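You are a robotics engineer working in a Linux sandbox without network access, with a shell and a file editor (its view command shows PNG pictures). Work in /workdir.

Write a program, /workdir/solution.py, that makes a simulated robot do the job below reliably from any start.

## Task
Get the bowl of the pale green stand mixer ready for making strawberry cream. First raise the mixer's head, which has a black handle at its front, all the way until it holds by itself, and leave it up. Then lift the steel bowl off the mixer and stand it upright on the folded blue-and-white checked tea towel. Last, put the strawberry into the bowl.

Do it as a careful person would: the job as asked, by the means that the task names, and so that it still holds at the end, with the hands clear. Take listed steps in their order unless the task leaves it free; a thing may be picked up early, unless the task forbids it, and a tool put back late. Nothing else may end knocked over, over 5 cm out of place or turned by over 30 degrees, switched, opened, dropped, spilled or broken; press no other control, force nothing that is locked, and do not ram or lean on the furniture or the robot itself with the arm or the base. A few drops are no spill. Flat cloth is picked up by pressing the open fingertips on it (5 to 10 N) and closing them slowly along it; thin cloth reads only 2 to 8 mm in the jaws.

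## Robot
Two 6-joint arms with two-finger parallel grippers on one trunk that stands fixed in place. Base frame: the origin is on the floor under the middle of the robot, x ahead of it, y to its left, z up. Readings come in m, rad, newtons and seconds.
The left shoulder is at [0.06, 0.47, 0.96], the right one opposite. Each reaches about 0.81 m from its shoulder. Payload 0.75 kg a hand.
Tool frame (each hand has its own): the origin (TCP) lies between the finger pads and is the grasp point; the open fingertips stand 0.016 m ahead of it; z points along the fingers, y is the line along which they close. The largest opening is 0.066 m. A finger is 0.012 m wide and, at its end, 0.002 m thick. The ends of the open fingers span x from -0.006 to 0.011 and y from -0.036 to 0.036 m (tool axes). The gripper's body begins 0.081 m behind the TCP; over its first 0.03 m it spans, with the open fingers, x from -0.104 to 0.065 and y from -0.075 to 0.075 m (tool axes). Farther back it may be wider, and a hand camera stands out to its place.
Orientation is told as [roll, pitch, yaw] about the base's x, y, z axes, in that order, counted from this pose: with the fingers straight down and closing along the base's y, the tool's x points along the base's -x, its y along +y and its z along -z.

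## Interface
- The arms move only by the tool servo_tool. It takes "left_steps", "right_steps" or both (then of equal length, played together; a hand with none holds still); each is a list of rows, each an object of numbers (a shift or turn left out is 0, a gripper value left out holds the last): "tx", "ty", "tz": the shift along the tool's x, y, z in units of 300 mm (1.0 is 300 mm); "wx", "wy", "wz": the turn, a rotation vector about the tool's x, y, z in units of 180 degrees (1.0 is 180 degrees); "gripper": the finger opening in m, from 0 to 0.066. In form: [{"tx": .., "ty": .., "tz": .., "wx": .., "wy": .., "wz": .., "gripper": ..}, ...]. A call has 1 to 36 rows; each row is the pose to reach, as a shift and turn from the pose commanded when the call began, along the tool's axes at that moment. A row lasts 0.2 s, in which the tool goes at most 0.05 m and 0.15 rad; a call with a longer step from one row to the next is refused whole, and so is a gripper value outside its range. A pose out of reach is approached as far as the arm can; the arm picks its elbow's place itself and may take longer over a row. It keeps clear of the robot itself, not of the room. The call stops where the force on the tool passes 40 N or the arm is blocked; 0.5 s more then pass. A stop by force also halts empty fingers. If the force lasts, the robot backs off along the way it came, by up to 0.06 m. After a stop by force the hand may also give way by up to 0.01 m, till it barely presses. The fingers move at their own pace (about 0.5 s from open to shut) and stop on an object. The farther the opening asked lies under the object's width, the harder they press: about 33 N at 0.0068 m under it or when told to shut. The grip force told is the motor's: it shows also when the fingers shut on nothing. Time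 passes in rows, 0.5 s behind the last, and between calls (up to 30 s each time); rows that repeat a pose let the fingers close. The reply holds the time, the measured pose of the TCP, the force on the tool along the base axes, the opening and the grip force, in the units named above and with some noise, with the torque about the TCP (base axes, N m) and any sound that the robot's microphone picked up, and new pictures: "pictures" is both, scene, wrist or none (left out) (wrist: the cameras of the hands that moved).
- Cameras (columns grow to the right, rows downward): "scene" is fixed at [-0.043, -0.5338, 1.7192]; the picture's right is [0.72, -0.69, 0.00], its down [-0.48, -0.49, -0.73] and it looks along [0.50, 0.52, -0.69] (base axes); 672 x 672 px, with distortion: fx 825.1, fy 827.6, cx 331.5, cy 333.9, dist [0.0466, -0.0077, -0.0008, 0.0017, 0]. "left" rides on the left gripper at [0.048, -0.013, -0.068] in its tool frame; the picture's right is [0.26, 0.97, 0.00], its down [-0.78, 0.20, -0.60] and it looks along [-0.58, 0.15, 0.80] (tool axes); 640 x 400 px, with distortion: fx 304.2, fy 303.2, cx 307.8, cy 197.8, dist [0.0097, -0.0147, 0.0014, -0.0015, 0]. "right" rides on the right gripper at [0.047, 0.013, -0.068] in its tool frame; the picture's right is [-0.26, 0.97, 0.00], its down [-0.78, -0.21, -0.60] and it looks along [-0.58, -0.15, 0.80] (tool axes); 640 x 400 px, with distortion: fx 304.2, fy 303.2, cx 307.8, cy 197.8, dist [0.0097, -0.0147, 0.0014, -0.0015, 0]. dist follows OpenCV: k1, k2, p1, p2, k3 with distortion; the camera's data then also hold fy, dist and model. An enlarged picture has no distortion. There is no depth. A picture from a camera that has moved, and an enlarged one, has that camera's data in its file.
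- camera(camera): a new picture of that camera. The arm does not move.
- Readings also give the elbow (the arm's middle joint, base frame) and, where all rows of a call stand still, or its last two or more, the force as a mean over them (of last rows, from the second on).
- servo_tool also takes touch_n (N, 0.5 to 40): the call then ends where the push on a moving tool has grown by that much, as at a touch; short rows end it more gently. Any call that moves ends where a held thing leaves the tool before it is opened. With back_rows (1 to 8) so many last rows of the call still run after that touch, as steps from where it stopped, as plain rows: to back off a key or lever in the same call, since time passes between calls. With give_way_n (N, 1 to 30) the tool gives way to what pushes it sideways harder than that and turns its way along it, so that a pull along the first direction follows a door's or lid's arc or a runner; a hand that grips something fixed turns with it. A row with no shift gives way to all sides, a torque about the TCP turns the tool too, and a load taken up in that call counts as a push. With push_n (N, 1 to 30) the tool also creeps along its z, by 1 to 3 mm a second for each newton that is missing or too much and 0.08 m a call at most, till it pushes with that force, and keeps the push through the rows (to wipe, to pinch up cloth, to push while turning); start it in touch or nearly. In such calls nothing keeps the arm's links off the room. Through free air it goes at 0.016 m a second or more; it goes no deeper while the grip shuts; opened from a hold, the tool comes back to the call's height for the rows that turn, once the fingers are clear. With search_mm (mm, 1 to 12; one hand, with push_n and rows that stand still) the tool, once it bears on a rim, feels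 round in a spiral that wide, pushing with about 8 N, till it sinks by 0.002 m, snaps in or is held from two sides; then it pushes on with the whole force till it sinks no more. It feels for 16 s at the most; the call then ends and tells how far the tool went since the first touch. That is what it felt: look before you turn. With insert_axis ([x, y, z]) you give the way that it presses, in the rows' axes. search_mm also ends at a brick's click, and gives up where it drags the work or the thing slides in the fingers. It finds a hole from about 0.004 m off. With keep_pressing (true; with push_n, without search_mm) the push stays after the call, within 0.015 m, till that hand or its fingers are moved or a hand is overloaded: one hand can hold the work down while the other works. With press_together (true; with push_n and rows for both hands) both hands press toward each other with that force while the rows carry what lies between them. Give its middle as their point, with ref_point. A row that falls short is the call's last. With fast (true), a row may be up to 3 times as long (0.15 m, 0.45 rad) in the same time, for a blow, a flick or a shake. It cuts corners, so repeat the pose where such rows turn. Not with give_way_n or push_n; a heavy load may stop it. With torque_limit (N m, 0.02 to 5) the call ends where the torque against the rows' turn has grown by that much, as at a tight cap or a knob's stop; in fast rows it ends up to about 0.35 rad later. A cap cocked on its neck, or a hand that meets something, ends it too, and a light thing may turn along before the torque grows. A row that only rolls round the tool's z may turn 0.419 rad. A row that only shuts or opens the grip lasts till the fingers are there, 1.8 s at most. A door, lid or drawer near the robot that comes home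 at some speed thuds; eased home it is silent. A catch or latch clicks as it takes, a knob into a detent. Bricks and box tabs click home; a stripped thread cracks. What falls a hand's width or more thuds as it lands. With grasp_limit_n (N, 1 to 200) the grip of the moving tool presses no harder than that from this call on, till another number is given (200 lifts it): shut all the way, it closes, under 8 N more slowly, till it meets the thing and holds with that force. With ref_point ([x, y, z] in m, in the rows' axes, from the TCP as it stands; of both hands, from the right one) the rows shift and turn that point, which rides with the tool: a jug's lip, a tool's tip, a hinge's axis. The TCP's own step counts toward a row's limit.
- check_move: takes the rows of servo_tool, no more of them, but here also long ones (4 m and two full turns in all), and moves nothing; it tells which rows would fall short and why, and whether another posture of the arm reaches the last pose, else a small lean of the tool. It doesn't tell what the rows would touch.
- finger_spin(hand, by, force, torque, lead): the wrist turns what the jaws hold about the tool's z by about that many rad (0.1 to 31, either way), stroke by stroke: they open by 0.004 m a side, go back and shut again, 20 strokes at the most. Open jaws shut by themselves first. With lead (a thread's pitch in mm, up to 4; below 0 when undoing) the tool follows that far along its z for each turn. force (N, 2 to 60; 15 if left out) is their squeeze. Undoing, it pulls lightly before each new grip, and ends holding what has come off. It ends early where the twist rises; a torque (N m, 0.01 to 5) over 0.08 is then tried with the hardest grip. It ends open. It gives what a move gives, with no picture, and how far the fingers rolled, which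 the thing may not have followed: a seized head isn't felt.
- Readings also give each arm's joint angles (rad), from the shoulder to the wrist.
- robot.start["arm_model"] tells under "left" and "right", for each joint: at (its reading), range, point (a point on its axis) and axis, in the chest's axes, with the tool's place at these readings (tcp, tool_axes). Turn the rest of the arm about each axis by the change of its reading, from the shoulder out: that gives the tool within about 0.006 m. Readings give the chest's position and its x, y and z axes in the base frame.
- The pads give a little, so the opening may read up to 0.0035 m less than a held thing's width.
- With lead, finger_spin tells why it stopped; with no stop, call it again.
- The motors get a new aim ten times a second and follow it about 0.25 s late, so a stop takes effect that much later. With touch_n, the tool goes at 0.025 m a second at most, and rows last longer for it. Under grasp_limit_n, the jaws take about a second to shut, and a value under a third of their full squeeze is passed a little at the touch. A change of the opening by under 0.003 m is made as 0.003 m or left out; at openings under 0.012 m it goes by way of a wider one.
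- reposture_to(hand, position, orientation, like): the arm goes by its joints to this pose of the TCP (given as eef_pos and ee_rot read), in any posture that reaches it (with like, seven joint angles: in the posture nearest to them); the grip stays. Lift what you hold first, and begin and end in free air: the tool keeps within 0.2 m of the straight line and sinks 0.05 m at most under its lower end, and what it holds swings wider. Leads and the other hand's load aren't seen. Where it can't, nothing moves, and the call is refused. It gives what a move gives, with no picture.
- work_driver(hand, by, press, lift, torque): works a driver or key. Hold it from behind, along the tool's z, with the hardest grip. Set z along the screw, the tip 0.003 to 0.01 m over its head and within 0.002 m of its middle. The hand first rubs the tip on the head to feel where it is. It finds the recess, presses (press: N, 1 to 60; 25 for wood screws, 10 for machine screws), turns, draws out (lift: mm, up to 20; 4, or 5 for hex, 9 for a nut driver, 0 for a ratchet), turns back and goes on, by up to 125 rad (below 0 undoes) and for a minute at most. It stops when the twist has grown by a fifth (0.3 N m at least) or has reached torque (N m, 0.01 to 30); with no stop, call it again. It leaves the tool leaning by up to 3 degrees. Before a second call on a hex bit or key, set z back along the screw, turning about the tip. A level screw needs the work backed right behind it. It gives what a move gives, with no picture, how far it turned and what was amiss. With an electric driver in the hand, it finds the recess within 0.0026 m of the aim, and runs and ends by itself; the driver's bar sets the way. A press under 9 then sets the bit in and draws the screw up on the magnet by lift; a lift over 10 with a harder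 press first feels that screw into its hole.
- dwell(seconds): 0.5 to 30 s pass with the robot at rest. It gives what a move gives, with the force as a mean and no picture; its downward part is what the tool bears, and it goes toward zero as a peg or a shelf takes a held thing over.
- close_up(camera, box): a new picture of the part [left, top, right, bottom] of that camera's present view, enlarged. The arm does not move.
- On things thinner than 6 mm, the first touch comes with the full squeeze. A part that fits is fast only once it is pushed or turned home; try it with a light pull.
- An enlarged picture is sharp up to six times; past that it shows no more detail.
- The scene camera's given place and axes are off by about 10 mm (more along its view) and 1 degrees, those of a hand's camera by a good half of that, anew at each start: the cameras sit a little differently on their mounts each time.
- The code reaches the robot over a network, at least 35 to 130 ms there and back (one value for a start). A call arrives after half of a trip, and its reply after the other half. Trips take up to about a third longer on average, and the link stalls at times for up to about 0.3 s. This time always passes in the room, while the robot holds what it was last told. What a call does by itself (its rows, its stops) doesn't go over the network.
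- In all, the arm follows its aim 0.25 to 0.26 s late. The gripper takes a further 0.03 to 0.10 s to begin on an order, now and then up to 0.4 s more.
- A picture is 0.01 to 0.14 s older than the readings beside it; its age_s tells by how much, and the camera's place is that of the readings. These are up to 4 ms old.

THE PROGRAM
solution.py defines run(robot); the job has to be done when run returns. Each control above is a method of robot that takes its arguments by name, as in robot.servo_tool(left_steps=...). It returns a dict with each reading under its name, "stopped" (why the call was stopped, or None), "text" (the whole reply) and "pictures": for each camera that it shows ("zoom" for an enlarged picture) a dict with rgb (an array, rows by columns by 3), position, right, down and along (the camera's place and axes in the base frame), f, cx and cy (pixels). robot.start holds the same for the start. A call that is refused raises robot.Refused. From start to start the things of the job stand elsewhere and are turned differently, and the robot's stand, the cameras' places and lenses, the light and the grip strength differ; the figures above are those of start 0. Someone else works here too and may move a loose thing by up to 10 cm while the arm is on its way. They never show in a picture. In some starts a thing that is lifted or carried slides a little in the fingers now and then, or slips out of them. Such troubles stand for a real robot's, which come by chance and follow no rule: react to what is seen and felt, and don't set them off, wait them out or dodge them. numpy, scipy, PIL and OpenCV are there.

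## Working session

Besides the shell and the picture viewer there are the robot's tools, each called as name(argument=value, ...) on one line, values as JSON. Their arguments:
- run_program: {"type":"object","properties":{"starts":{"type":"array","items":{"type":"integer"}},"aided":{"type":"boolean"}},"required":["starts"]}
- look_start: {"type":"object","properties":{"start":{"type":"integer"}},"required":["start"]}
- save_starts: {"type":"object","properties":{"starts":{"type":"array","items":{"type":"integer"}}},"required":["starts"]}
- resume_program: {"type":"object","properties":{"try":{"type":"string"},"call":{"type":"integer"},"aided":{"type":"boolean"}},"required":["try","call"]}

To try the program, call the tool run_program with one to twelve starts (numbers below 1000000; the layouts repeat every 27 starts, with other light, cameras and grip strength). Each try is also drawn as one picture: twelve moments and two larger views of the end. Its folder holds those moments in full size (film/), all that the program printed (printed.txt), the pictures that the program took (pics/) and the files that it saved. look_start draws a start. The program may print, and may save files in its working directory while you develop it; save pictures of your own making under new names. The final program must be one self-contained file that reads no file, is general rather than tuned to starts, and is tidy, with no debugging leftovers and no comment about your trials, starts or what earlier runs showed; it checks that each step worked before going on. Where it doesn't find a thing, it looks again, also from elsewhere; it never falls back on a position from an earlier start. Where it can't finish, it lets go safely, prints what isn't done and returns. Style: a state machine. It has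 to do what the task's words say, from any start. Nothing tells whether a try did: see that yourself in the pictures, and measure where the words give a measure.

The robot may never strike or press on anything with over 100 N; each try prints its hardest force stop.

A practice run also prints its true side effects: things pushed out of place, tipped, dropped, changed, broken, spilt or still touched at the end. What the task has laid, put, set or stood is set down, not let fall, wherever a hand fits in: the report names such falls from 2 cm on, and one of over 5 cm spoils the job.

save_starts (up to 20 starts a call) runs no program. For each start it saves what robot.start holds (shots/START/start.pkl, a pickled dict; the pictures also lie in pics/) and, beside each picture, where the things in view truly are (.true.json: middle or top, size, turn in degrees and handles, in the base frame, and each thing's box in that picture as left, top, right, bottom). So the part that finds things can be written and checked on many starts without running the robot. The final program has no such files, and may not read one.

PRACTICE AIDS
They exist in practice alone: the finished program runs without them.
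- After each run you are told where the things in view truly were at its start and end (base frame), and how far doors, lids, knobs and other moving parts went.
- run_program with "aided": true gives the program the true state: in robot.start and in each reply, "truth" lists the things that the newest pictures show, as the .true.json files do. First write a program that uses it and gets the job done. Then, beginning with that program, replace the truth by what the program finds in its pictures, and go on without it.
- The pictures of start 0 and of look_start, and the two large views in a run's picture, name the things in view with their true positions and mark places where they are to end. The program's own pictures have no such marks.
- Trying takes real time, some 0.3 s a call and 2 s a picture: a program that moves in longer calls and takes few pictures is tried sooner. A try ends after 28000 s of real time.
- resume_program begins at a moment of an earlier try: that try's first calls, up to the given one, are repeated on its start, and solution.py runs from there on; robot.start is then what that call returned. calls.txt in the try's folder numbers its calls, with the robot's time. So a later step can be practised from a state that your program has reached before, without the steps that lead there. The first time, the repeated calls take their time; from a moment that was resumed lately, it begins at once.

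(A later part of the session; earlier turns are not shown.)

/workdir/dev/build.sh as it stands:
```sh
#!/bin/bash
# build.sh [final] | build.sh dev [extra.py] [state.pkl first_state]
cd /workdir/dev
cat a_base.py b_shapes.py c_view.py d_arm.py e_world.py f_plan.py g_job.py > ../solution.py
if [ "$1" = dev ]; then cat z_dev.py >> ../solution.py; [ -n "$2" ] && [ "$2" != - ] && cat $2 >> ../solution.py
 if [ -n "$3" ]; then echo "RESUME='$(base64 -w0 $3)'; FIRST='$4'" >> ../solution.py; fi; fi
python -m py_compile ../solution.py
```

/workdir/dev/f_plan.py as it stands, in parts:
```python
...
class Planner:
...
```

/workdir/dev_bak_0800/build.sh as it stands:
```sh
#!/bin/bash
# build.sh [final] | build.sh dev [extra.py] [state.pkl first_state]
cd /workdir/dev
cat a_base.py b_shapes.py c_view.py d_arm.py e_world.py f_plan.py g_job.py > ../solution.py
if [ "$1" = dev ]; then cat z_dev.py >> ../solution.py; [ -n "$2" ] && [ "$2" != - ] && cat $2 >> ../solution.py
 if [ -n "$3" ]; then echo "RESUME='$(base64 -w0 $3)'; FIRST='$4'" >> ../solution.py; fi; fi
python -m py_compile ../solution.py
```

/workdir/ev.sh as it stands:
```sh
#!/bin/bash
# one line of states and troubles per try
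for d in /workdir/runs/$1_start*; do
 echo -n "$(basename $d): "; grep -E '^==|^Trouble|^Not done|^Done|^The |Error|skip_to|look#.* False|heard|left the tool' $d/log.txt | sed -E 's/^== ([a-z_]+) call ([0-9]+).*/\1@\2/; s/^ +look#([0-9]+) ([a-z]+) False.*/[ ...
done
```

run_program(starts=[88,89,90,94,98,99,77,79,86,97,100,109], aided=true)

```text
start 88: the program ran to its end; ended at 265 s after 117 calls; force stops 8, the hardest at 40 N; side effects: none; picture: runs/054_start88/film.png
truly, at the start (base frame, m): stand mixer head middle [0.64, 0.261, 1.036], turned to -0.0 degrees (shut 0.0, open 50.0); mixer bowl middle [0.658, 0.18, 0.866], turned 0.0 degrees; folded tea towel middle [0.42, 0.3, 0.758], turned 0.0 degrees; hulled strawberry middle [0.407, -0.042, 0.768], turned -152.0 degrees
truly, at the end (base frame, m): stand mixer head middle [0.64, 0.346, 1.112], turned to 50.0 degrees (shut 0.0, open 50.0); mixer bowl middle [0.423, 0.268, 0.842], turned -92.0 degrees; folded tea towel middle [0.42, 0.3, 0.758], turned 0.0 degrees; hulled strawberry middle [0.424, 0.293, 0.787], turned -134.0 degrees; stand mixer speed dial middle [0.713, 0.396, 1.056], turned to 0.0 degrees (shut 0.0, open 120.0)
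truly, parts that move: stand mixer head turns from 0 (shut) to 50 (open) degrees: -0 at the start, -0 to 50 on the way, 50 at the end; stand mixer beater turns from 0 (shut) to 180 (open) degrees: 0 at the start, 0 to 0 on the way, 0 at the end; stand mixer speed dial turns from 0 (shut) to 120 (open) degrees: 0 at the start, 0 to 0 on the way, 0 at the end

start 89: the program ran to its end; ended at 270 s after 117 calls; force stops 1, the hardest at 40 N; side effects: none; picture: runs/054_start89/film.png
truly, at the start (base frame, m): stand mixer head middle [0.637, -0.056, 1.036], turned to -0.0 degrees (shut 0.0, open 50.0); mixer bowl middle [0.593, -0.126, 0.866], turned -45.0 degrees; folded tea towel middle [0.509, 0.127, 0.758], turned -45.0 degrees; hulled strawberry middle [0.341, -0.126, 0.768], turned -10.0 degrees
truly, at the end (base frame, m): stand mixer head middle [0.697, 0.004, 1.112], turned to 49.8 degrees (shut 0.0, open 50.0); mixer bowl middle [0.523, 0.133, 0.842], turned -18.0 degrees; folded tea towel middle [0.509, 0.127, 0.758], turned -45.0 degrees; hulled strawberry middle [0.509, 0.142, 0.788], turned -51.0 degrees
truly, parts that move: stand mixer head turns from 0 (shut) to 50 (open) degrees: -0 at the start, -0 to 50 on the way, 49.8 at the end; stand mixer beater turns from 0 (shut) to 180 (open) degrees: 0 at the start, 0 to 0 on the way, 0 at the end

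start 90: the program ran to its end; ended at 326 s after 138 calls; force stops 1, the hardest at 40 N; side effects: none; picture: runs/054_start90/film.png
truly, at the start (base frame, m): stand mixer head middle [0.637, -0.056, 1.036], turned to -0.0 degrees (shut 0.0, open 50.0); mixer bowl middle [0.593, -0.126, 0.866], turned -45.0 degrees; folded tea towel middle [0.509, 0.127, 0.758], turned -45.0 degrees; hulled strawberry middle [0.381, -0.032, 0.768], turned -11.0 degrees
truly, at the end (base frame, m): stand mixer head middle [0.697, 0.004, 1.111], turned to 49.8 degrees (shut 0.0, open 50.0); mixer bowl middle [0.543, 0.134, 0.842], turned 2.0 degrees; folded tea towel middle [0.509, 0.127, 0.758], turned -45.0 degrees; hulled strawberry middle [0.54, 0.109, 0.791], turned -61.0 degrees
truly, parts that move: stand mixer head turns from 0 (shut) to 50 (open) degrees: -0 at the start, -0 to 50 on the way, 49.8 at the end; stand mixer beater turns from 0 (shut) to 180 (open) degrees: 0 at the start, 0 to 0 on the way, 0 at the end; stand mixer speed dial turns from 0 (shut) to 120 (open) degrees: 0 at the start, 0 to 0 on the way, 0 at the end

start 94: the program ran to its end; ended at 511 s after 175 calls; force stops 0; side effects: none; picture: runs/054_start94/film.png
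truly, at the start (base frame, m): stand mixer head middle [0.637, -0.127, 1.036], turned to -0.0 degrees (shut 0.0, open 50.0); mixer bowl middle [0.593, -0.197, 0.866], turned -45.0 degrees; folded tea towel middle [0.509, 0.057, 0.758], turned -45.0 degrees; hulled strawberry middle [0.37, -0.129, 0.768], turned 38.0 degrees
truly, at the end (base frame, m): stand mixer head middle [0.697, -0.066, 1.111], turned to 49.8 degrees (shut 0.0, open 50.0); mixer bowl middle [0.527, 0.039, 0.842], turned -15.0 degrees; folded tea towel middle [0.509, 0.057, 0.758], turned -45.0 degrees; hulled strawberry middle [0.527, 0.055, 0.792], turned 125.0 degrees; stand mixer beater middle [0.577, -0.187, 1.073], turned to 0.0 degrees (shut 0.0, open 180.0)
truly, parts that move: stand mixer head turns from 0 (shut) to 50 (open) degrees: -0 at the start, -0 to 49.8 on the way, 49.8 at the end; stand mixer beater turns from 0 (shut) to 180 (open) degrees: 0 at the start, 0 to 0 on the way, 0 at the end

start 98: the program ran to its end; ended at 529 s after 175 calls; force stops 0; side effects: none; picture: runs/054_start98/film.png
truly, at the start (base frame, m): stand mixer head middle [0.708, -0.056, 1.036], turned to -0.0 degrees (shut 0.0, open 50.0); mixer bowl middle [0.663, -0.126, 0.866], turned -45.0 degrees; folded tea towel middle [0.58, 0.127, 0.758], turned -45.0 degrees; hulled strawberry middle [0.422, -0.12, 0.768], turned 143.0 degrees
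truly, at the end (base frame, m): stand mixer head middle [0.768, 0.005, 1.112], turned to 49.9 degrees (shut 0.0, open 50.0); mixer bowl middle [0.596, 0.115, 0.842], turned -22.0 degrees; folded tea towel middle [0.58, 0.127, 0.758], turned -45.0 degrees; hulled strawberry middle [0.593, 0.12, 0.788], turned -138.0 degrees
truly, parts that move: stand mixer head turns from 0 (shut) to 50 (open) degrees: -0 at the start, -0 to 50 on the way, 49.9 at the end; stand mixer beater turns from 0 (shut) to 180 (open) degrees: 0 at the start, 0 to 0.1 on the way, 0.1 at the end

start 99: the program ran to its end; ended at 404 s after 137 calls; force stops 0; side effects: none; picture: runs/054_start99/film.png
truly, at the start (base frame, m): stand mixer head middle [0.672, -0.091, 1.036], turned to -0.0 degrees (shut 0.0, open 50.0); mixer bowl middle [0.628, -0.161, 0.866], turned -45.0 degrees; folded tea towel middle [0.544, 0.092, 0.758], turned -45.0 degrees; hulled strawberry middle [0.38, -0.095, 0.768], turned -38.0 degrees
truly, at the end (base frame, m): stand mixer head middle [0.733, -0.031, 1.112], turned to 50.0 degrees (shut 0.0, open 50.0); mixer bowl middle [0.569, 0.077, 0.842], turned -19.0 degrees; folded tea towel middle [0.545, 0.092, 0.758], turned -45.0 degrees; hulled strawberry middle [0.535, 0.062, 0.787], turned -144.0 degrees
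truly, parts that move: stand mixer head turns from 0 (shut) to 50 (open) degrees: -0 at the start, -0 to 50 on the way, 50 at the end; stand mixer beater turns from 0 (shut) to 180 (open) degrees: 0 at the start, 0 to 0 on the way, 0 at the end; stand mixer speed dial turns from 0 (shut) to 120 (open) degrees: 0 at the start, 0 to 0 on the way, 0 at the end

start 77: the program ran to its end; ended at 276 s after 120 calls; force stops 1, the hardest at 40 N; side effects: none; picture: runs/054_start77/film.png
truly, at the start (base frame, m): stand mixer head middle [0.637, -0.056, 1.036], turned to -0.0 degrees (shut 0.0, open 50.0); mixer bowl middle [0.593, -0.126, 0.866], turned -45.0 degrees; folded tea towel middle [0.509, 0.127, 0.758], turned -45.0 degrees; hulled strawberry middle [0.39, 0.009, 0.768], turned 45.0 degrees
truly, at the end (base frame, m): stand mixer head middle [0.697, 0.004, 1.111], turned to 49.7 degrees (shut 0.0, open 50.0); mixer bowl middle [0.545, 0.128, 0.842], turned -7.0 degrees; folded tea towel middle [0.509, 0.127, 0.758], turned -45.0 degrees; hulled strawberry middle [0.544, 0.122, 0.788], turned 0.0 degrees
truly, parts that move: stand mixer head turns from 0 (shut) to 50 (open) degrees: -0 at the start, -0 to 50 on the way, 49.7 at the end; stand mixer beater turns from 0 (shut) to 180 (open) degrees: 0 at the start, 0 to 0 on the way, 0 at the end; stand mixer speed dial turns from 0 (shut) to 120 (open) degrees: 0 at the start, 0 to 0 on the way, 0 at the end

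start 79: the program ran to its end; ended at 324 s after 122 calls; force stops 0; side effects: none; picture: runs/054_start79/film.png
truly, at the start (base frame, m): stand mixer head middle [0.637, -0.056, 1.036], turned to -0.0 degrees (shut 0.0, open 50.0); mixer bowl middle [0.593, -0.126, 0.866], turned -45.0 degrees; folded tea towel middle [0.509, 0.127, 0.758], turned -45.0 degrees; hulled strawberry middle [0.267, -0.127, 0.768], turned 60.0 degrees
truly, at the end (base frame, m): stand mixer head middle [0.696, 0.004, 1.111], turned to 49.5 degrees (shut 0.0, open 50.0); mixer bowl middle [0.53, 0.121, 0.842], turned -15.0 degrees; folded tea towel middle [0.509, 0.127, 0.758], turned -45.0 degrees; hulled strawberry middle [0.501, 0.151, 0.788], turned -65.0 degrees
truly, parts that move: stand mixer head turns from 0 (shut) to 50 (open) degrees: -0 at the start, -0 to 49.5 on the way, 49.5 at the end; stand mixer beater turns from 0 (shut) to 180 (open) degrees: 0 at the start, 0 to 0 on the way, 0 at the end; stand mixer speed dial turns from 0 (shut) to 120 (open) degrees: 0 at the start, 0 to 0 on the way, 0 at the end

start 86: the program ran to its end; ended at 357 s after 164 calls; force stops 1, the hardest at 40 N; side effects: none; picture: runs/054_start86/film.png
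truly, at the start (base frame, m): stand mixer head middle [0.637, -0.056, 1.036], turned to -0.0 degrees (shut 0.0, open 50.0); mixer bowl middle [0.593, -0.126, 0.866], turned -45.0 degrees; folded tea towel middle [0.509, 0.127, 0.758], turned -45.0 degrees; hulled strawberry middle [0.423, -0.15, 0.768], turned -41.0 degrees
truly, at the end (base frame, m): stand mixer head middle [0.697, 0.004, 1.112], turned to 49.9 degrees (shut 0.0, open 50.0); mixer bowl middle [0.549, 0.115, 0.842], turned -16.0 degrees; folded tea towel middle [0.51, 0.127, 0.758], turned -45.0 degrees; hulled strawberry middle [0.534, 0.123, 0.787], turned 28.0 degrees
truly, parts that move: stand mixer head turns from 0 (shut) to 50 (open) degrees: -0 at the start, -0 to 50 on the way, 49.9 at the end; stand mixer beater turns from 0 (shut) to 180 (open) degrees: 0 at the start, 0 to 0.1 on the way, 0.1 at the end; stand mixer speed dial turns from 0 (shut) to 120 (open) degrees: 0 at the start, 0 to 0 on the way, 0 at the end

start 97: the program ran to its end; ended at 276 s after 124 calls; force stops 0; side effects: none; picture: runs/054_start97/film.png
truly, at the start (base frame, m): stand mixer head middle [0.637, -0.056, 1.036], turned to -0.0 degrees (shut 0.0, open 50.0); mixer bowl middle [0.593, -0.126, 0.866], turned -45.0 degrees; folded tea towel middle [0.509, 0.127, 0.758], turned -45.0 degrees; hulled strawberry middle [0.403, -0.04, 0.768], turned -2.0 degrees
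truly, at the end (base frame, m): stand mixer head middle [0.695, 0.003, 1.111], turned to 48.7 degrees (shut 0.0, open 50.0); mixer bowl middle [0.539, 0.126, 0.842], turned -22.0 degrees; folded tea towel middle [0.509, 0.127, 0.758], turned -45.0 degrees; hulled strawberry middle [0.548, 0.113, 0.788], turned 11.0 degrees
truly, parts that move: stand mixer head turns from 0 (shut) to 50 (open) degrees: -0 at the start, -0 to 50 on the way, 48.7 at the end; stand mixer beater turns from 0 (shut) to 180 (open) degrees: 0 at the start, 0 to 0 on the way, 0 at the end

start 100: the program ran to its end; ended at 272 s after 120 calls; force stops 0; side effects: none; picture: runs/054_start100/film.png
truly, at the start (base frame, m): stand mixer head middle [0.637, -0.056, 1.036], turned to -0.0 degrees (shut 0.0, open 50.0); mixer bowl middle [0.593, -0.126, 0.866], turned -45.0 degrees; folded tea towel middle [0.509, 0.127, 0.758], turned -45.0 degrees; hulled strawberry middle [0.262, -0.131, 0.768], turned -6.0 degrees
truly, at the end (base frame, m): stand mixer head middle [0.695, 0.002, 1.11], turned to 48.3 degrees (shut 0.0, open 50.0); mixer bowl middle [0.538, 0.128, 0.842], turned 0.0 degrees; folded tea towel middle [0.509, 0.127, 0.758], turned -45.0 degrees; hulled strawberry middle [0.538, 0.146, 0.787], turned 119.0 degrees
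truly, parts that move: stand mixer head turns from 0 (shut) to 50 (open) degrees: -0 at the start, -0 to 50 on the way, 48.3 at the end; stand mixer beater turns from 0 (shut) to 180 (open) degrees: 0 at the start, 0 to 0 on the way, 0 at the end; stand mixer speed dial turns from 0 (shut) to 120 (open) degrees: 0 at the start, 0 to 0 on the way, 0 at the end

start 109: the program ran to its end; ended at 270 s after 127 calls; force stops 2, the hardest at 40 N; side effects: none; picture: runs/054_start109/film.png
truly, at the start (base frame, m): stand mixer head middle [0.64, 0.261, 1.036], turned to -0.0 degrees (shut 0.0, open 50.0); mixer bowl middle [0.658, 0.18, 0.866], turned 0.0 degrees; folded tea towel middle [0.42, 0.3, 0.758], turned 0.0 degrees; hulled strawberry middle [0.474, -0.026, 0.768], turned -145.0 degrees
truly, at the end (base frame, m): stand mixer head middle [0.64, 0.346, 1.112], turned to 50.0 degrees (shut 0.0, open 50.0); mixer bowl middle [0.423, 0.274, 0.842], turned -92.0 degrees; folded tea towel middle [0.42, 0.3, 0.758], turned 0.0 degrees; hulled strawberry middle [0.451, 0.291, 0.791], turned -148.0 degrees
truly, parts that move: stand mixer head turns from 0 (shut) to 50 (open) degrees: -0 at the start, -0 to 50 on the way, 50 at the end; stand mixer beater turns from 0 (shut) to 180 (open) degrees: 0 at the start, 0 to 0 on the way, 0 at the end
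```

```bash
cd /workdir; ./ev.sh 054 520; grep -H '\* dropped' runs/054*/log.txt | sed -E 's/runs\/054_//; s/head .*strawberry/berry/' | cut -c1-140; grep -c leant runs/054*/log.txt | grep -v ':0'
```

```text
054_start100: grasp_handle@0 grasp_bowl@42 carry_bowl@48 grasp_berry@78 [no fit left#84] cb@89 [#92 'heard: thud'] p [ 336 -211  -45] q [-0.9   0.58  1.33 -0.77  0.87  1.25] Trouble: rehearsed slip. recover@94 grasp_berry@100 [no fit left#102] cb@107 Done. 

054_start109: grasp_handle@0 [no fit left#9] grasp_bowl@45 carry_bowl@51 grasp_berry@78 [no fit left#80] Trouble: the strawberry is not where it was. recover@83 grasp_berry@89 [no fit left#91] cb@96 [#98 'heard: thud'] p [ 337 -221  -86] q [-1.07  0.6   1.38  0.77  0.95 -1.47] Trouble: rehearsed slip. recover@100 grasp_berry@106 [no fit left#108] cb@113 [no fit left#116] Done. 

054_start77: grasp_handle@0 grasp_bowl@41 carry_bowl@47 [no fit scene#73] grasp_berry@77 [no fit left#84] cb@89 [#92 'heard: thud'] p [ 267 -235  -30] q [-1.09  0.45  1.42  0.44  0.87 -1.14] Trouble: rehearsed slip. recover@94 grasp_berry@100 [no fit left#102] cb@107 Done. 

054_start79: grasp_handle@0 grasp_bowl@35 carry_bowl@42 grasp_berry@71 [no fit left#79] cb@86 [#90 'heard: thud'] p [ 343 -222  -22] q [-0.93  0.61  1.13 -0.55  1.1  -1.38] Trouble: rehearsed slip. recover@92 grasp_berry@102 [no fit left#104] cb@109 Done. 

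054_start86: grasp_handle@0 grasp_bowl@35 carry_bowl@41 [no fit scene#77] grasp_bowl@78 carry_bowl@89 [no fit scene#108] grasp_berry@110 [no fit right#113] cb@118 grasp_berry@126 [no fit left#129] cb@134 Trouble: rehearsed slip. recover@138 grasp_berry@144 [no fit left#146] cb@151 Done. 

054_start88: grasp_handle@0 grasp_bowl@44 carry_bowl@53 grasp_berry@79 [no fit left#81] cb@86 [#88 'heard: thud'] p [ 360 -258  -90] q [-0.84  0.45  1.69 -0.72  0.47  1.04] Trouble: rehearsed slip. recover@90 grasp_berry@96 [no fit left#98] cb@103 [no fit left#106] Done. 

054_start89: grasp_handle@0 grasp_bowl@36 carry_bowl@42 [no fit scene#68] grasp_berry@70 * skip_to None [no fit left#79] cb@84 [#87 'heard: thud'] p [ 282 -187  -39] q [-0.94  0.48  1.47 -0.33  0.47 -2.43] Trouble: rehearsed slip. recover@89 grasp_berry@95 [no fit left#97] cb@104 Done. 

054_start90: grasp_handle@0 grasp_bowl@39 carry_bowl@46 grasp_berry@85 [no fit left#92] Trouble: the strawberry is not where it was. recover@95 grasp_berry@101 cb@108 [#110 'heard: thud'] p [ 283 -260  -95] q [-1.29  0.57  1.59  1.07  0.99 -1.9 ] Trouble: rehearsed slip. recover@112 grasp_berry@118 [no fit left#120] cb@125 Done. 

054_start94: grasp_handle@0 grasp_bowl@35 carry_bowl@42 [#45 'stopped in row 7: the held thing left the tool'] Trouble: the right hand lost its hold. recover@45 [no fit scene#50] grasp_bowl@52 carry_bowl@59 [no fit scene#94] grasp_berry@100 [no fit left#111] cb@118 [#121 'heard: thud'] p [ 261 -204  -44] q [-1.02  0.63  1.23  0.07  0.53 -0.18] Trouble: rehearsed slip. recover@123 grasp_berry@141 [no fit left#144] cb@152 Done. 

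054_start97: grasp_handle@0 grasp_bowl@41 [no fit right#43] Trouble: the bowl's rim is not where it was. recover@43 grasp_bowl@46 carry_bowl@53 grasp_berry@81 [no fit left#88] cb@93 [#96 'heard: thud'] p [ 240 -196  -38] q [-0.97  0.49  1.38  0.27  0.73 -0.68] Trouble: rehearsed slip. recover@98 grasp_berry@104 [no fit left#106] cb@111 Done. 

054_start98: grasp_handle@0 grasp_bowl@42 carry_bowl@48 grasp_bowl@79 carry_bowl@97 grasp_berry@118 [no fit left#120] cb@129 [#133 'heard: thud'] p [ 311 -194  -33] q [-0.94  0.61  1.25 -0.09  0.48  0.02] Trouble: rehearsed slip. recover@135 grasp_berry@141 [no fit left#143] cb@150 Done. 

054_start99: grasp_handle@0 grasp_bowl@37 carry_bowl@43 [no fit scene#67] grasp_berry@69 [no fit left#79] Trouble: the strawberry is not where it was. recover@83 grasp_berry@89 [no fit left#91] cb@99 [#102 'heard: thud'] p [ 262 -199  -45] q [-1.03  0.59  1.4   0.87  0.39 -1.19] Trouble: rehearsed slip. recover@104 grasp_berry@110 [no fit left#112] cb@117 Done. 

start100/log.txt:* dropped 2 [ 336 -210  -42] berry [ 296 -240 -218]
start109/log.txt:* dropped 1 [ 337 -222  -86] berry [ 341 -220 -214]
start77/log.txt:* dropped 2 [ 267 -235  -28] berry [ 310 -201 -218]
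start79/log.txt:* dropped 2 [ 343 -221  -19] berry [ 315 -163 -218]
start86/log.txt:* dropped 0 [ 351 -221 -154] berry [ 348 -218 -214]
start88/log.txt:* dropped 1 [ 360 -257  -90] berry [ 363 -255 -214]
start89/log.txt:* dropped 2 [ 281 -186  -36] berry [ 244 -149 -218]
start90/log.txt:* dropped 1 [ 283 -261  -94] berry [ 278 -260 -214]
start94/log.txt:* dropped 2 [ 260 -203  -45] berry [ 313 -175 -218]
start97/log.txt:* dropped 2 [ 241 -195  -37] berry [ 262 -167 -217]
start98/log.txt:* dropped 2 [ 312 -194  -31] berry [ 356 -151 -218]
start99/log.txt:* dropped 2 [ 261 -199  -45] berry [ 306 -169 -218]
```

```bash
cd /workdir; sed -n '/== grasp_bowl/,/== stand_bowl/p' runs/054_start94/log.txt | cut -c1-200 | head -52; grep -B2 'rim is not' runs/054_start97/log.txt | cut -c1-200; python - <<'EOF'
import cv2,numpy as np
a=cv2.imread('/workdir/runs/054_start97/fit_043.jpg'); b=cv2.imread('/workdir/runs/054_start94/fit_050.jpg')
cv2.imwrite('/tmp/a.png',np.hstack([cv2.copyMakeBorder(a,0,272,0,0,0),b]))
EOF
```

```text
== grasp_bowl call 35 cpu 8 head 49.7 bowl [ 205    0 -116] tilt 0 yaw 0 foot 0.79 towel [  85 -221 -224] strawberry [ 315 -187 -214]
* rim_grip right 255 50 -1 0 [  85 -220  -66] 30
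   #36 t=80 r rows=36 F=[8.1, 10.5, -0.6] w=0.0658 g=0.1 p [ 290 -144  171] q [ 1.04 -0.04  1.75  1.93 -0.86  0.58]
   #37 t=82 r rows=9 F=[-0.6, 2.1, 5.3] w=0.0658 g=0.0 p [ 252 -114   17] q [ 0.82  0.17  1.82  2.24 -0.47  1.  ]
  look#38 right True rim:22/24 foot:21/23 shift [ 0.6 -0.2 -1.1] [ 0.1 -0.2 -0.1] |z| 0.4 mixer err [ 3.  1. -3.  4.]
   #39 t=84 r rows=5 F=[-11.0, -9.5, 1.7] w=0.0658 g=0.0 p [ 214 -107  -19] q [ 0.79  0.34  1.71  2.21 -0.42  1.02]
   #40 t=85 r rows=3 F=[-9.8, -10.1, 0.9] w=0.0358 g=0.1 p [ 214 -106  -19] q [ 0.79  0.34  1.7   2.23 -0.42  1.02]
   #41 t=87 r rows=7 F=[-13.2, -11.4, 1.8] w=0.0358 g=0.0 p [166 -88 -63] q [ 0.75  0.55  1.52  2.22 -0.37  1.  ]
   #42 t=88 r rows=3 F=[-11.6, -10.7, 3.4] w=0.0081 g=27.0 p [166 -87 -63] q [ 0.75  0.55  1.52  2.21 -0.37  1.02]
== carry_bowl call 42 cpu 19 head 49.7 bowl [ 208   -2 -116] tilt 1 yaw -2 foot 0.79 towel [  85 -221 -224] strawberry [ 315 -187 -214]
   #43 t=91 r rows=9 F=[2.4, 1.3, -2.0] w=0.0048 g=27.1 p [ 164 -119  -23] q [ 0.84  0.5   1.49  2.11 -0.5   0.95]
   #44 t=92 r rows=5 F=[-6.0, -1.4, 3.9] w=0.0036 g=26.9 p [ 168 -121  -36] q [ 0.84  0.51  1.52  2.1  -0.49  0.98]
* moved head 49.7 bowl [ 182  -19 -115] tilt 3 yaw 17 foot 0.786 towel [  85 -221 -224] strawberry [ 315 -187 -214] nominal [203. -32. -16.] load [ -7.   1.  -7.  17.  -3. -31.]
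   #45 t=95 r rows=17 F=[0.6, -1.4, -0.2] w=0.0 g=21.4 ['stopped in row 7: the held thing left the tool']
Trouble: the right hand lost its hold.
== recover call 45 cpu 19 head 49.7 bowl [ 179  -29 -116] tilt 0 yaw 17 foot 0.79 towel [  85 -221 -224] strawberry [ 315 -187 -214]
* let go head 49.7 bowl [ 179  -29 -116] tilt 0 yaw 17 foot 0.79 towel [  85 -221 -224] strawberry [ 315 -187 -214]
   #46 t=95 r rows=1 F=[3.1, 5.0, -2.3] w=0.0 g=21.5 p [ 166 -140  -21] q [ 0.88  0.49  1.5   2.12 -0.5   0.93]
   #47 t=97 r rows=3 F=[2.4, 3.0, -4.6] w=0.0361 g=0.0 p [ 165 -141  -21] q [ 0.88  0.49  1.5   2.12 -0.5   0.93]
   #48 t=100 r rows=14 F=[12.2, 14.4, -1.3] w=0.0361 g=0.0 p [ 253 -169   57] q [ 0.97  0.13  1.78  2.15 -0.61  0.93]
   #49 t=102 r rows=3 F=[9.1, 14.4, -1.4] w=0.0661 g=0.0 p [ 254 -170   55] q [ 0.97  0.13  1.78  2.16 -0.61  0.92]
== check_head call 49 cpu 19 head 49.7 bowl [ 179  -29 -116] tilt 0 yaw 17 foot 0.79 towel [  85 -221 -224] strawberry [ 315 -187 -214]
  look#50 scene False rim:11/68 foot:24/27 shift [-0.  -0.1  0.1] [ 0. -0.  0.] |z| 0.1 mixer err [ 3.  1. -3.  4.]
* find_head 48.7
== check_bowl call 50 cpu 19 head 49.7 bowl [ 179  -29 -116] tilt 0 yaw 17 foot 0.79 towel [  85 -221 -224] strawberry [ 315 -187 -214]
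  look#51 scene True head:93/98 handle:36/40 foot:23/27 shift [-0.3  0.6  0.2] [ 0.  -0.  -0.1] |z| 0.2 mixer err [ 3.  2. -3.  5.]
* find_towel (array([  85, -220]), 0)
  look#52 scene True head:91/98 handle:36/40 foot:24/27 shift [-0.3  0.3  0.1] [ 0. -0. -0.] |z| 0.1 mixer err [ 3.  2. -3.  5.]
* fit_bowl mid [ 182  -30 -117] foot [ 182  -31 -192] tilt 0.7
* find_towel (array([  85, -220]), 0)
== grasp_bowl call 52 cpu 20 head 49.7 bowl [ 179  -29 -116] tilt 0 yaw 17 foot 0.79 towel [  85 -221 -224] strawberry [ 315 -187 -214]
* rim_grip right 255 50 -1 0 [  85 -220  -66] 22
   #53 t=108 r rows=4 F=[-2.6, -0.1, 4.4] w=0.0661 g=0.2 p [ 241 -139   15] q [ 0.82  0.19  1.8   2.45 -0.39  0.72]
  look#54 right True rim:21/23 foot:20/21 shift [ 0.3  0.1 -0.6] [ 0.1 -0.1  0. ] |z| 0.4 mixer err [ 3.  2. -3.  5.]
   #55 t=110 r rows=5 F=[-11.4, -10.7, 2.0] w=0.0661 g=0.0 p [ 203 -133  -15] q [ 0.81  0.34  1.69  2.36 -0.34  0.82]
   #56 t=111 r rows=2 F=[-12.3, -10.6, 1.7] w=0.0661 g=0.1 p [ 203 -132  -18] q [ 0.8   0.34  1.68  2.41 -0.34  0.76]
   #57 t=112 r rows=3 F=[-6.7, -6.5, 2.6] w=0.0361 g=0.0 p [ 202 -131  -18] q [ 0.8   0.35  1.68  2.4  -0.33  0.77]
   #58 t=114 r rows=7 F=[-11.9, -13.0, 2.9] w=0.0361 g=0.0 p [ 151 -122  -63] q [ 0.78  0.57  1.48  2.38 -0.32  0.79]
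   #59 t=116 r rows=3 F=[-9.1, -10.9, 2.9] w=0.0059 g=26.9 p [ 150 -122  -63] q [ 0.78  0.57  1.47  2.39 -0.32  0.79]
== carry_bowl call 59 cpu 24 head 49.7 bowl [ 180  -31 -116] tilt 1 yaw 17 foot 0.789 towel [  85 -221 -224] strawberry [ 315 -187 -214]
   #60 t=118 r rows=9 F=[2.9, 0.4, -16.1] w=0.0087 g=26.7 p [ 153 -118  -37] q [ 0.82  0.54  1.44  2.24 -0.45  0.81]
* moved head 49.7 bowl [ 186  -34 -101] tilt 5 yaw 13 foot 0.793 towel [  85 -221 -224] strawberry [ 315 -187 -214] nominal [183. -28. -18.] load [  2. -19.  -5. -13.   3. -27.]
   #61 t=124 r rows=27 F=[15.6, 17.1, -11.1] w=0.009 g=27.2 p [ 181 -188  -37] q [ 0.95  0.46  1.6   2.07 -0.44  0.98]
   #62 t=130 r rows=28 F=[-0.5, 0.0, 1.0] w=0.009 g=26.7 p [ 166 -257  -35] q [ 1.06  0.52  1.48  2.14 -0.48  0.92]
   #63 t=138 r rows=36 F=[-1.0, -4.1, -11.5] w=0.009 g=26.7 p [ 143 -296  -33] q [ 1.11  0.62  1.31  2.27 -0.53  0.77]
   #64 t=145 r rows=29 F=[0.8, 3.1, 2.1] w=0.009 g=26.8 p [ 124 -299  -39] q [ 1.1   0.69  1.2   2.33 -0.54  0.69]
   #65 t=152 r rows=36 F=[-2.9, -7.1, -12.9] w=0.0084 g=26.9 p [ 103 -308  -38] q [ 1.1   0.78  1.02  2.43 -0.62  0.58]
   #66 t=160 r rows=36 F=[-1.7, -1.4, -14.6] w=0.0078 g=27.8 p [  84 -315  -25] q [ 1.1   0.86  0.81  2.54 -0.71  0.44]
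   #67 t=162 r rows=7 F=[2.5, 6.3, 0.9] w=0.0078 g=26.9 p [  82 -315  -43] q [ 1.1   0.89  0.83  2.5  -0.67  0.48]
* moved head 49.7 bowl [  91 -222 -110] tilt 4 yaw 26 foot 0.788 towel [  85 -221 -224] strawberry [ 315 -187 -214] nominal [  88. -220.  -22.] load [  0. -11. -19.  12.   1. -45.]
== aim_bowl call 67 cpu 24 head 49.7 bowl [  91 -222 -110] tilt 4 yaw 26 foot 0.788 towel [  85 -221 -224] strawberry [ 315 -187 -214]
  look#68 scene True head:94/97 handle:36/40 foot:15/20 shift [ 0.1 -0.2  0.1] [-0. -0. -0.] |z| 0.2 mixer err [ 3.  2. -3.  5.]
   #42 t=78 r rows=26 F=[-8.9, -13.0, -2.5] w=0.0659 g=0.1 p [320 -44  14] q [ 0.95  0.38  1.51 -0.95  1.17 -1.31]
  look#43 right False rim:42/63 foot:3/19 shift [0. 0. 0.] [0. 0. 0.] |z| 1.0 mixer err [-2.  8. -2. -0.]
Trouble: the bowl's rim is not where it was.
```

View /tmp/a.png

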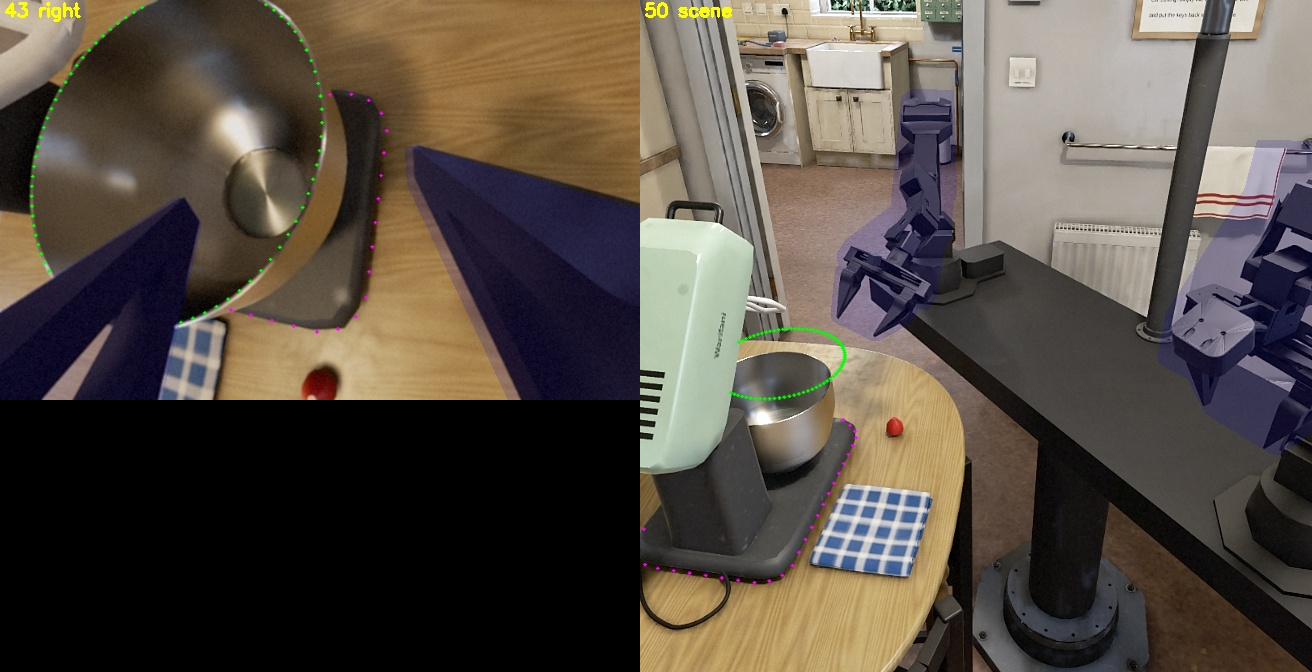

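```bash
cd /workdir; grep -B7 -A1 'left the tool' runs/040_start49/log.txt runs/042_start66/log.txt runs/027_start7/log.txt -h | cut -c1-170; cd dev; cat > x18.py <<'EOF'
STOP_AT='aim_bowl'
_bw = Planner.bowl_ways
Planner.bowl_ways = lambda s, goal: (w for w in _bw(s, goal) if w[0] == 0)
EOF
./build.sh dev x18.py ../runs/054_start94/state_042_carry_bowl.pkl carry_bowl
```

```text
== carry_bowl call 52 cpu 9 head 48.9 bowl [ 209   -5 -114] tilt 2 yaw -2 foot 0.787 towel [  86 -220 -224] strawberry [ 397 -215 -214]
   #53 t=154 r rows=23 F=[18.2, 11.8, -7.6] w=0.0091 g=32.8 p [212 -95 -62] q [ 0.65  0.67  1.28 -2.84 -0.31 -0.7 ]
   #54 t=156 r rows=5 F=[10.4, 6.6, -20.0] w=0.0103 g=32.9 p [205 -94 -47] q [ 0.65  0.67  1.24 -2.86 -0.33 -0.68]
   #55 t=157 r rows=2 F=[14.0, 10.6, -14.6] w=0.0103 g=33.2 p [203 -93 -44] q [ 0.65  0.67  1.24 -2.86 -0.31 -0.68]
   #56 t=158 r rows=2 F=[16.9, 14.5, -15.3] w=0.0103 g=32.9 p [203 -94 -43] q [ 0.65  0.67  1.24 -2.85 -0.31 -0.69]
* moved head 48.9 bowl [ 203   -3 -103] tilt 2 yaw -5 foot 0.799 towel [  86 -220 -224] strawberry [ 397 -215 -214] nominal [196.   1. -23.] load [ -1. -33.  -0. -22.   8
   #57 t=162 r rows=16 F=[6.1, 5.1, -18.0] w=0.0099 g=33.0 p [ 207 -176  -57] q [ 0.75  0.67  1.28 -2.6  -0.33 -1.  ]
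   #58 t=164 r rows=3 F=[-0.7, 0.7, 0.2] w=0.0 g=25.3 ['stopped in row 3: the held thing left the tool']
Trouble: the right hand lost its hold.
--
   #47 t=109 r rows=12 F=[4.3, 9.2, -14.2] w=0.0072 g=33.1 p [ 115 -303  -36] q [ 1.08  0.7   1.16 -0.63  0.48 -2.7 ]
   #48 t=116 r rows=34 F=[-1.2, -3.1, -0.7] w=0.0091 g=33.2 p [  91 -316  -36] q [ 1.08  0.79  1.   -0.53  0.51 -2.82]
* moved head 49.8 bowl [  59 -248 -136] tilt 15 yaw 46 foot 0.733 towel [  85 -221 -224] strawberry [ 390 -206 -214] nominal [  84. -221.  -16.] load [ -1. -22. -14.   6.
== aim_bowl call 48 cpu 16 head 49.8 bowl [  59 -248 -136] tilt 15 yaw 46 foot 0.733 towel [  85 -221 -224] strawberry [ 390 -206 -214]
  look#49 scene True head:164/171 handle:27/40 foot:16/27 shift [-0.2 -0.1 -0.1] [-0.  0. -0.] |z| 0.2 mixer err [-2.  7. -1.  9.]
* fit_bowl mid [  61 -252 -119] foot [  66 -272 -191] tilt 16.4
* find_towel None
   #50 t=124 r rows=36 F=[-0.3, -2.4, 0.2] w=0.0 g=25.6 ['stopped in row 30: the held thing left the tool']
Trouble: the right hand lost its hold.
```

resume_program(try="054_start94", call=42, aided=true)

```text
start 94: the program ran to its end; ended at 162 s after 23 calls; force stops 0; side effects: mixer bowl is still touched; mixer bowl does not stay where it was left; picture: runs/055_start94/film.png
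truly, at the start (base frame, m): stand mixer head middle [0.637, -0.127, 1.036], turned to -0.0 degrees (shut 0.0, open 50.0); mixer bowl middle [0.593, -0.197, 0.866], turned -45.0 degrees; folded tea towel middle [0.509, 0.057, 0.758], turned -45.0 degrees; hulled strawberry middle [0.37, -0.129, 0.768], turned 38.0 degrees
truly, at the end (base frame, m): stand mixer head middle [0.697, -0.067, 1.111], turned to 49.7 degrees (shut 0.0, open 50.0); mixer bowl middle [0.524, 0.051, 0.879], turned -20.0 degrees; folded tea towel middle [0.509, 0.057, 0.758], turned -45.0 degrees; stand mixer middle [0.629, -0.134, 0.862], turned -45.0 degrees; stand mixer beater middle [0.577, -0.187, 1.073], turned to 0.0 degrees (shut 0.0, open 180.0); stand mixer cord middle [0.824, -0.038, 0.757]
truly, parts that move: stand mixer head turns from 0 (shut) to 50 (open) degrees: -0 at the start, -0 to 49.7 on the way, 49.7 at the end; stand mixer beater turns from 0 (shut) to 180 (open) degrees: 0 at the start, 0 to 0 on the way, 0 at the end
```

```bash
cd /workdir; cut -c1-190 runs/055_start94/log.txt | head -30; for d in runs/053* runs/054*; do echo -n "${d#runs/} "; grep -m1 'rim_grip' $d/log.txt | cut -c12-32 | tr '\n' ' '; awk '/== carry_bowl/{c++} c==1&&/^   #/{match($0,/w=[0-9.]+/); printf "%s ", substr($0,RSTART+2,RLENGTH-2)*1000} c==1&&/\* moved/{match($0,/bowl \[[^]]*\] tilt [0-9]+ yaw [-0-9]+/); printf "| %s | ", substr($0,RSTART+5,RLENGTH-5); n++; if(n==2) exit}' $d/log.txt; echo; done | cut -c1-230
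```

```text
== carry_bowl call 42 cpu 1 head 49.7 bowl [ 208   -2 -116] tilt 1 yaw -2 foot 0.79 towel [  85 -221 -224] strawberry [ 315 -187 -214]
   #43 t=91 r rows=8 F=[2.6, 0.9, -15.1] w=0.0101 g=27.2 p [165 -86 -40] q [ 0.79  0.54  1.47  2.12 -0.52  0.97]
* moved head 49.7 bowl [ 200   -6 -108] tilt 9 yaw -3 foot 0.776 towel [  85 -221 -224] strawberry [ 315 -187 -214] nominal [207.  -0. -20.] load [ -0. -25.  -3.  -0.   3. -38.]
   #44 t=93 r rows=30 F=[0.2, -1.4, 0.1] w=0.0 g=21.3 ['stopped in row 8: the held thing left the tool']
Trouble: the right hand lost its hold.
== recover call 44 cpu 1 head 49.7 bowl [ 180  -25 -116] tilt 0 yaw 16 foot 0.79 towel [  85 -221 -224] strawberry [ 315 -187 -214]
* let go head 49.7 bowl [ 180  -25 -116] tilt 0 yaw 16 foot 0.79 towel [  85 -221 -224] strawberry [ 315 -187 -214]
   #45 t=94 r rows=1 F=[2.7, 4.1, -4.0] w=0.0 g=20.8 p [ 165 -122  -24] q [ 0.85  0.5   1.5   2.1  -0.5   0.95]
   #46 t=95 r rows=3 F=[3.2, 3.4, -2.7] w=0.0361 g=0.1 p [ 165 -122  -22] q [ 0.85  0.49  1.5   2.09 -0.5   0.96]
   #47 t=99 r rows=14 F=[12.2, 14.8, -2.0] w=0.0361 g=0.1 p [ 253 -154   57] q [ 0.95  0.14  1.78  2.13 -0.61  0.95]
   #48 t=100 r rows=3 F=[10.0, 11.2, -0.8] w=0.0661 g=0.0 p [ 253 -154   57] q [ 0.95  0.14  1.78  2.13 -0.62  0.95]
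== check_head call 48 cpu 1 head 49.7 bowl [ 180  -25 -116] tilt 0 yaw 16 foot 0.79 towel [  85 -221 -224] strawberry [ 315 -187 -214]
  look#49 scene False rim:6/62 foot:25/28 shift [-0.1 -0.   0. ] [-0. -0. -0.] |z| 0.0 mixer err [ 3.  1. -3.  4.]
* find_head 48.7
== check_bowl call 49 cpu 2 head 49.7 bowl [ 180  -25 -116] tilt 0 yaw 16 foot 0.79 towel [  85 -221 -224] strawberry [ 315 -187 -214]
  look#50 scene True head:94/98 handle:36/40 foot:25/28 shift [-0.3  0.5  0.2] [ 0. -0. -0.] |z| 0.1 mixer err [ 3.  2. -3.  5.]
* find_towel (array([  85, -220]), 0)
  look#51 scene True head:92/98 handle:36/40 foot:24/28 shift [-0.3  0.3  0.1] [ 0. -0. -0.] |z| 0.1 mixer err [ 3.  2. -3.  5.]
* fit_bowl mid [ 183  -25 -117] foot [ 183  -26 -192] tilt 0.3
* find_towel (array([  85, -220]), 0)
== grasp_bowl call 51 cpu 3 head 49.7 bowl [ 180  -25 -116] tilt 0 yaw 16 foot 0.79 towel [  85 -221 -224] strawberry [ 315 -187 -214]
* rim_grip right 255 50 -1 0 [  85 -220  -66] 21
   #52 t=107 r rows=4 F=[0.3, 2.6, 5.6] w=0.0661 g=0.1 p [ 238 -137   16] q [ 0.84  0.2   1.78  2.36 -0.42  0.84]
  look#53 right True rim:20/23 foot:19/22 shift [ 0.5  0.4 -0.7] [ 0. -0. -0.] |z| 0.4 mixer err [ 3.  2. -2.  5.]
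   #54 t=108 r rows=5 F=[-10.3, -10.9, 1.8] w=0.0661 g=0.0 p [ 201 -128  -19] q [ 0.81  0.36  1.67  2.34 -0.36  0.84]
   #55 t=110 r rows=3 F=[-10.4, -11.3, 1.0] w=0.0361 g=0.1 p [ 200 -127  -20] q [ 0.81  0.36  1.67  2.33 -0.36  0.87]
   #56 t=112 r rows=7 F=[-11.8, -11.1, 2.8] w=0.0361 g=0.1 p [ 152 -118  -64] q [ 0.79  0.57  1.47  2.32 -0.34  0.87]
   #57 t=113 r rows=3 F=[-13.5, -13.3, 1.9] w=0.0056 g=27.2 p [ 150 -117  -64] q [ 0.78  0.58  1.46  2.33 -0.34  0.87]
== carry_bowl call 57 cpu 6 head 49.7 bowl [ 184  -28 -116] tilt 1 yaw 14 foot 0.788 towel [  85 -221 -224] strawberry [ 315 -187 -214]
   #58 t=116 r rows=9 F=[2.6, 0.1, -14.0] w=0.0084 g=26.9 p [ 149 -114  -38] q [ 0.82  0.57  1.4   2.23 -0.49  0.83]
053_start75 right 300 50 -1 0 [   9.6 | [ 198  -32 -106] tilt 8 yaw 1 | 8.1 8.1 8.1 8.1 8.1 8.1 8.1 | [  71 -223 -102] tilt 8 yaw 18 | 
053_start76 right 285 50 -1 0 [ 1 10.5 | [ 188  -38 -112] tilt 9 yaw 5 | 10.5 10.5 10.5 10.5 10.5 10.5 | [ 106 -227 -111] tilt 10 yaw 31 | 
053_start78 right 300 50 -1 0 [ 1 8.6 | [ 186  -37 -106] tilt 8 yaw 6 | 8.6 8.6 8.6 8.6 8.6 8.6 | [ 100 -226 -114] tilt 7 yaw 16 | 
053_start80 right 300 50 -1 0 [ 1 9.1 | [ 189  -40 -107] tilt 9 yaw 6 | 9.1 9.1 9.1 9 9 9 | [ 106 -228 -109] tilt 8 yaw 16 | 
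053_start81 right 300 50 -1 0 [ 1 8.6 | [ 187  -37 -101] tilt 8 yaw 6 | 8.6 8.6 8.5 8.5 8.5 | [ 114 -219 -105] tilt 8 yaw 16 | 
053_start85 right 15 -50 1 0 [  9 9.3 | [ 202  -28 -101] tilt 8 yaw 3 | 9.3 9.1 9.1 9.1 9.1 9.1 9.1 | [  91 -214 -104] tilt 9 yaw 16 | 
053_start88 left 285 -40 1 15 [   6.8 6.8 6.8 | [211   7 -96] tilt 4 yaw -3 | 6.8 6.8 6.8 6.8 6.8 | [ 101 -223  -98] tilt 11 yaw -95 | 
053_start91 right 285 50 -1 0 [   10.4 | [ 197  -38 -112] tilt 9 yaw 3 | 10.4 10.4 10.4 10.4 10.4 10.4 10.4 | [  80 -228 -109] tilt 9 yaw 17 | 
053_start92 right 285 50 -1 0 [ 1 11.2 | [ 198  -33 -114] tilt 7 yaw 3 | 11.2 11.2 11.2 11.2 11.5 | [ 118 -224 -110] tilt 8 yaw 28 | 
053_start93 right 255 40 -1 15 [  7.8 | [196 -31 -92] tilt 4 yaw 3 | 7.8 7.8 7.8 7.8 7.8 7.8 7.8 7.8 | [  73 -221  -88] tilt 7 yaw 31 | 
053_start95 right 285 50 -1 0 [ 1 11.5 | [ 198  -37 -114] tilt 9 yaw 1 | 11.5 11.5 11.5 11.5 11.5 | [ 114 -225 -110] tilt 8 yaw 27 | 
053_start96 right 300 50 -1 0 [ 1 8.7 | [ 188  -36 -104] tilt 8 yaw 6 | 8.7 8.7 8.7 8.7 8.7 8.7 | [ 101 -223 -103] tilt 8 yaw 16 | 
054_start100 right 0 -50 1 0 [  87 6.5 | [199 -23 -92] tilt 6 yaw 2 | 6.5 6.8 7 7 7 7 | [  89 -219  -94] tilt 3 yaw 32 | 
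054_start109 left 285 -40 1 15 [   7 | [210   8 -96] tilt 4 yaw -1 | 7 7 7 7 7 7 | [  94 -224  -90] tilt 6 yaw -91 | 
054_start77 right 0 -50 1 0 [  87 6.2 | [202 -32 -94] tilt 5 yaw 7 | 6.5 6.6 6.6 6.8 6.8 6.8 6.8 | [  88 -219  -94] tilt 4 yaw 32 | 
054_start79 right 285 50 -1 0 [   10.5 | [206 -30 -96] tilt 3 yaw -1 | 10.5 10.5 10.5 10.5 10.5 10.9 10.9 | [  92 -215  -98] tilt 3 yaw 25 | 
054_start86 right 0 -50 1 0 [  86 6.1 | [202 -33 -92] tilt 5 yaw 7 | 6.4 6.4 6.4 6.4 6.4 6.4 6.4 | [  76 -210 -106] tilt 6 yaw 21 | 
054_start88 left 285 -40 1 15 [   7.1 | [209   5 -98] tilt 4 yaw -1 | 7.1 7.1 7.1 7.1 7.1 | [  97 -220  -94] tilt 3 yaw -92 | 
054_start89 right 300 50 -1 0 [   10.1 | [ 204  -35 -112] tilt 8 yaw 0 | 10.1 10.1 10.1 10.1 10.1 10.1 10.1 | [  95 -229 -112] tilt 8 yaw 13 | 
054_start90 right 0 -50 1 0 [  86 6.5 | [191 -26 -91] tilt 5 yaw 3 | 6.5 6.7 6.7 6.7 6.7 6.7 | [  79 -219  -85] tilt 5 yaw 33 | 
054_start94 right 255 50 -1 0 [   4.8 3.6 | [ 182  -19 -115] tilt 3 yaw 17 | 0 0 36.1 36.1 66.1 66.1 66.1 66.1 36.1 36.1 5.9 
054_start97 right 15 -50 1 0 [  8 7.3 | [195 -19 -91] tilt 8 yaw 1 | 7.3 7.3 7.3 6.5 6.5 6.5 | [  71 -211  -97] tilt 6 yaw 23 | 
054_start98 right 300 50 -1 0 [   10.6 10.6 | [ 188  -38 -113] tilt 11 yaw 2 | 10.6 10.6 10.6 10.6 10.6 10.6 | [ 105 -228 -106] tilt 10 yaw 13 | 
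054_start99 right 285 50 -1 0 [   9.6 | [210 -32 -95] tilt 1 yaw -3 | 9.8 9.8 9.8 10 10 | [ 101 -223 -100] tilt 1 yaw 10 | 
```

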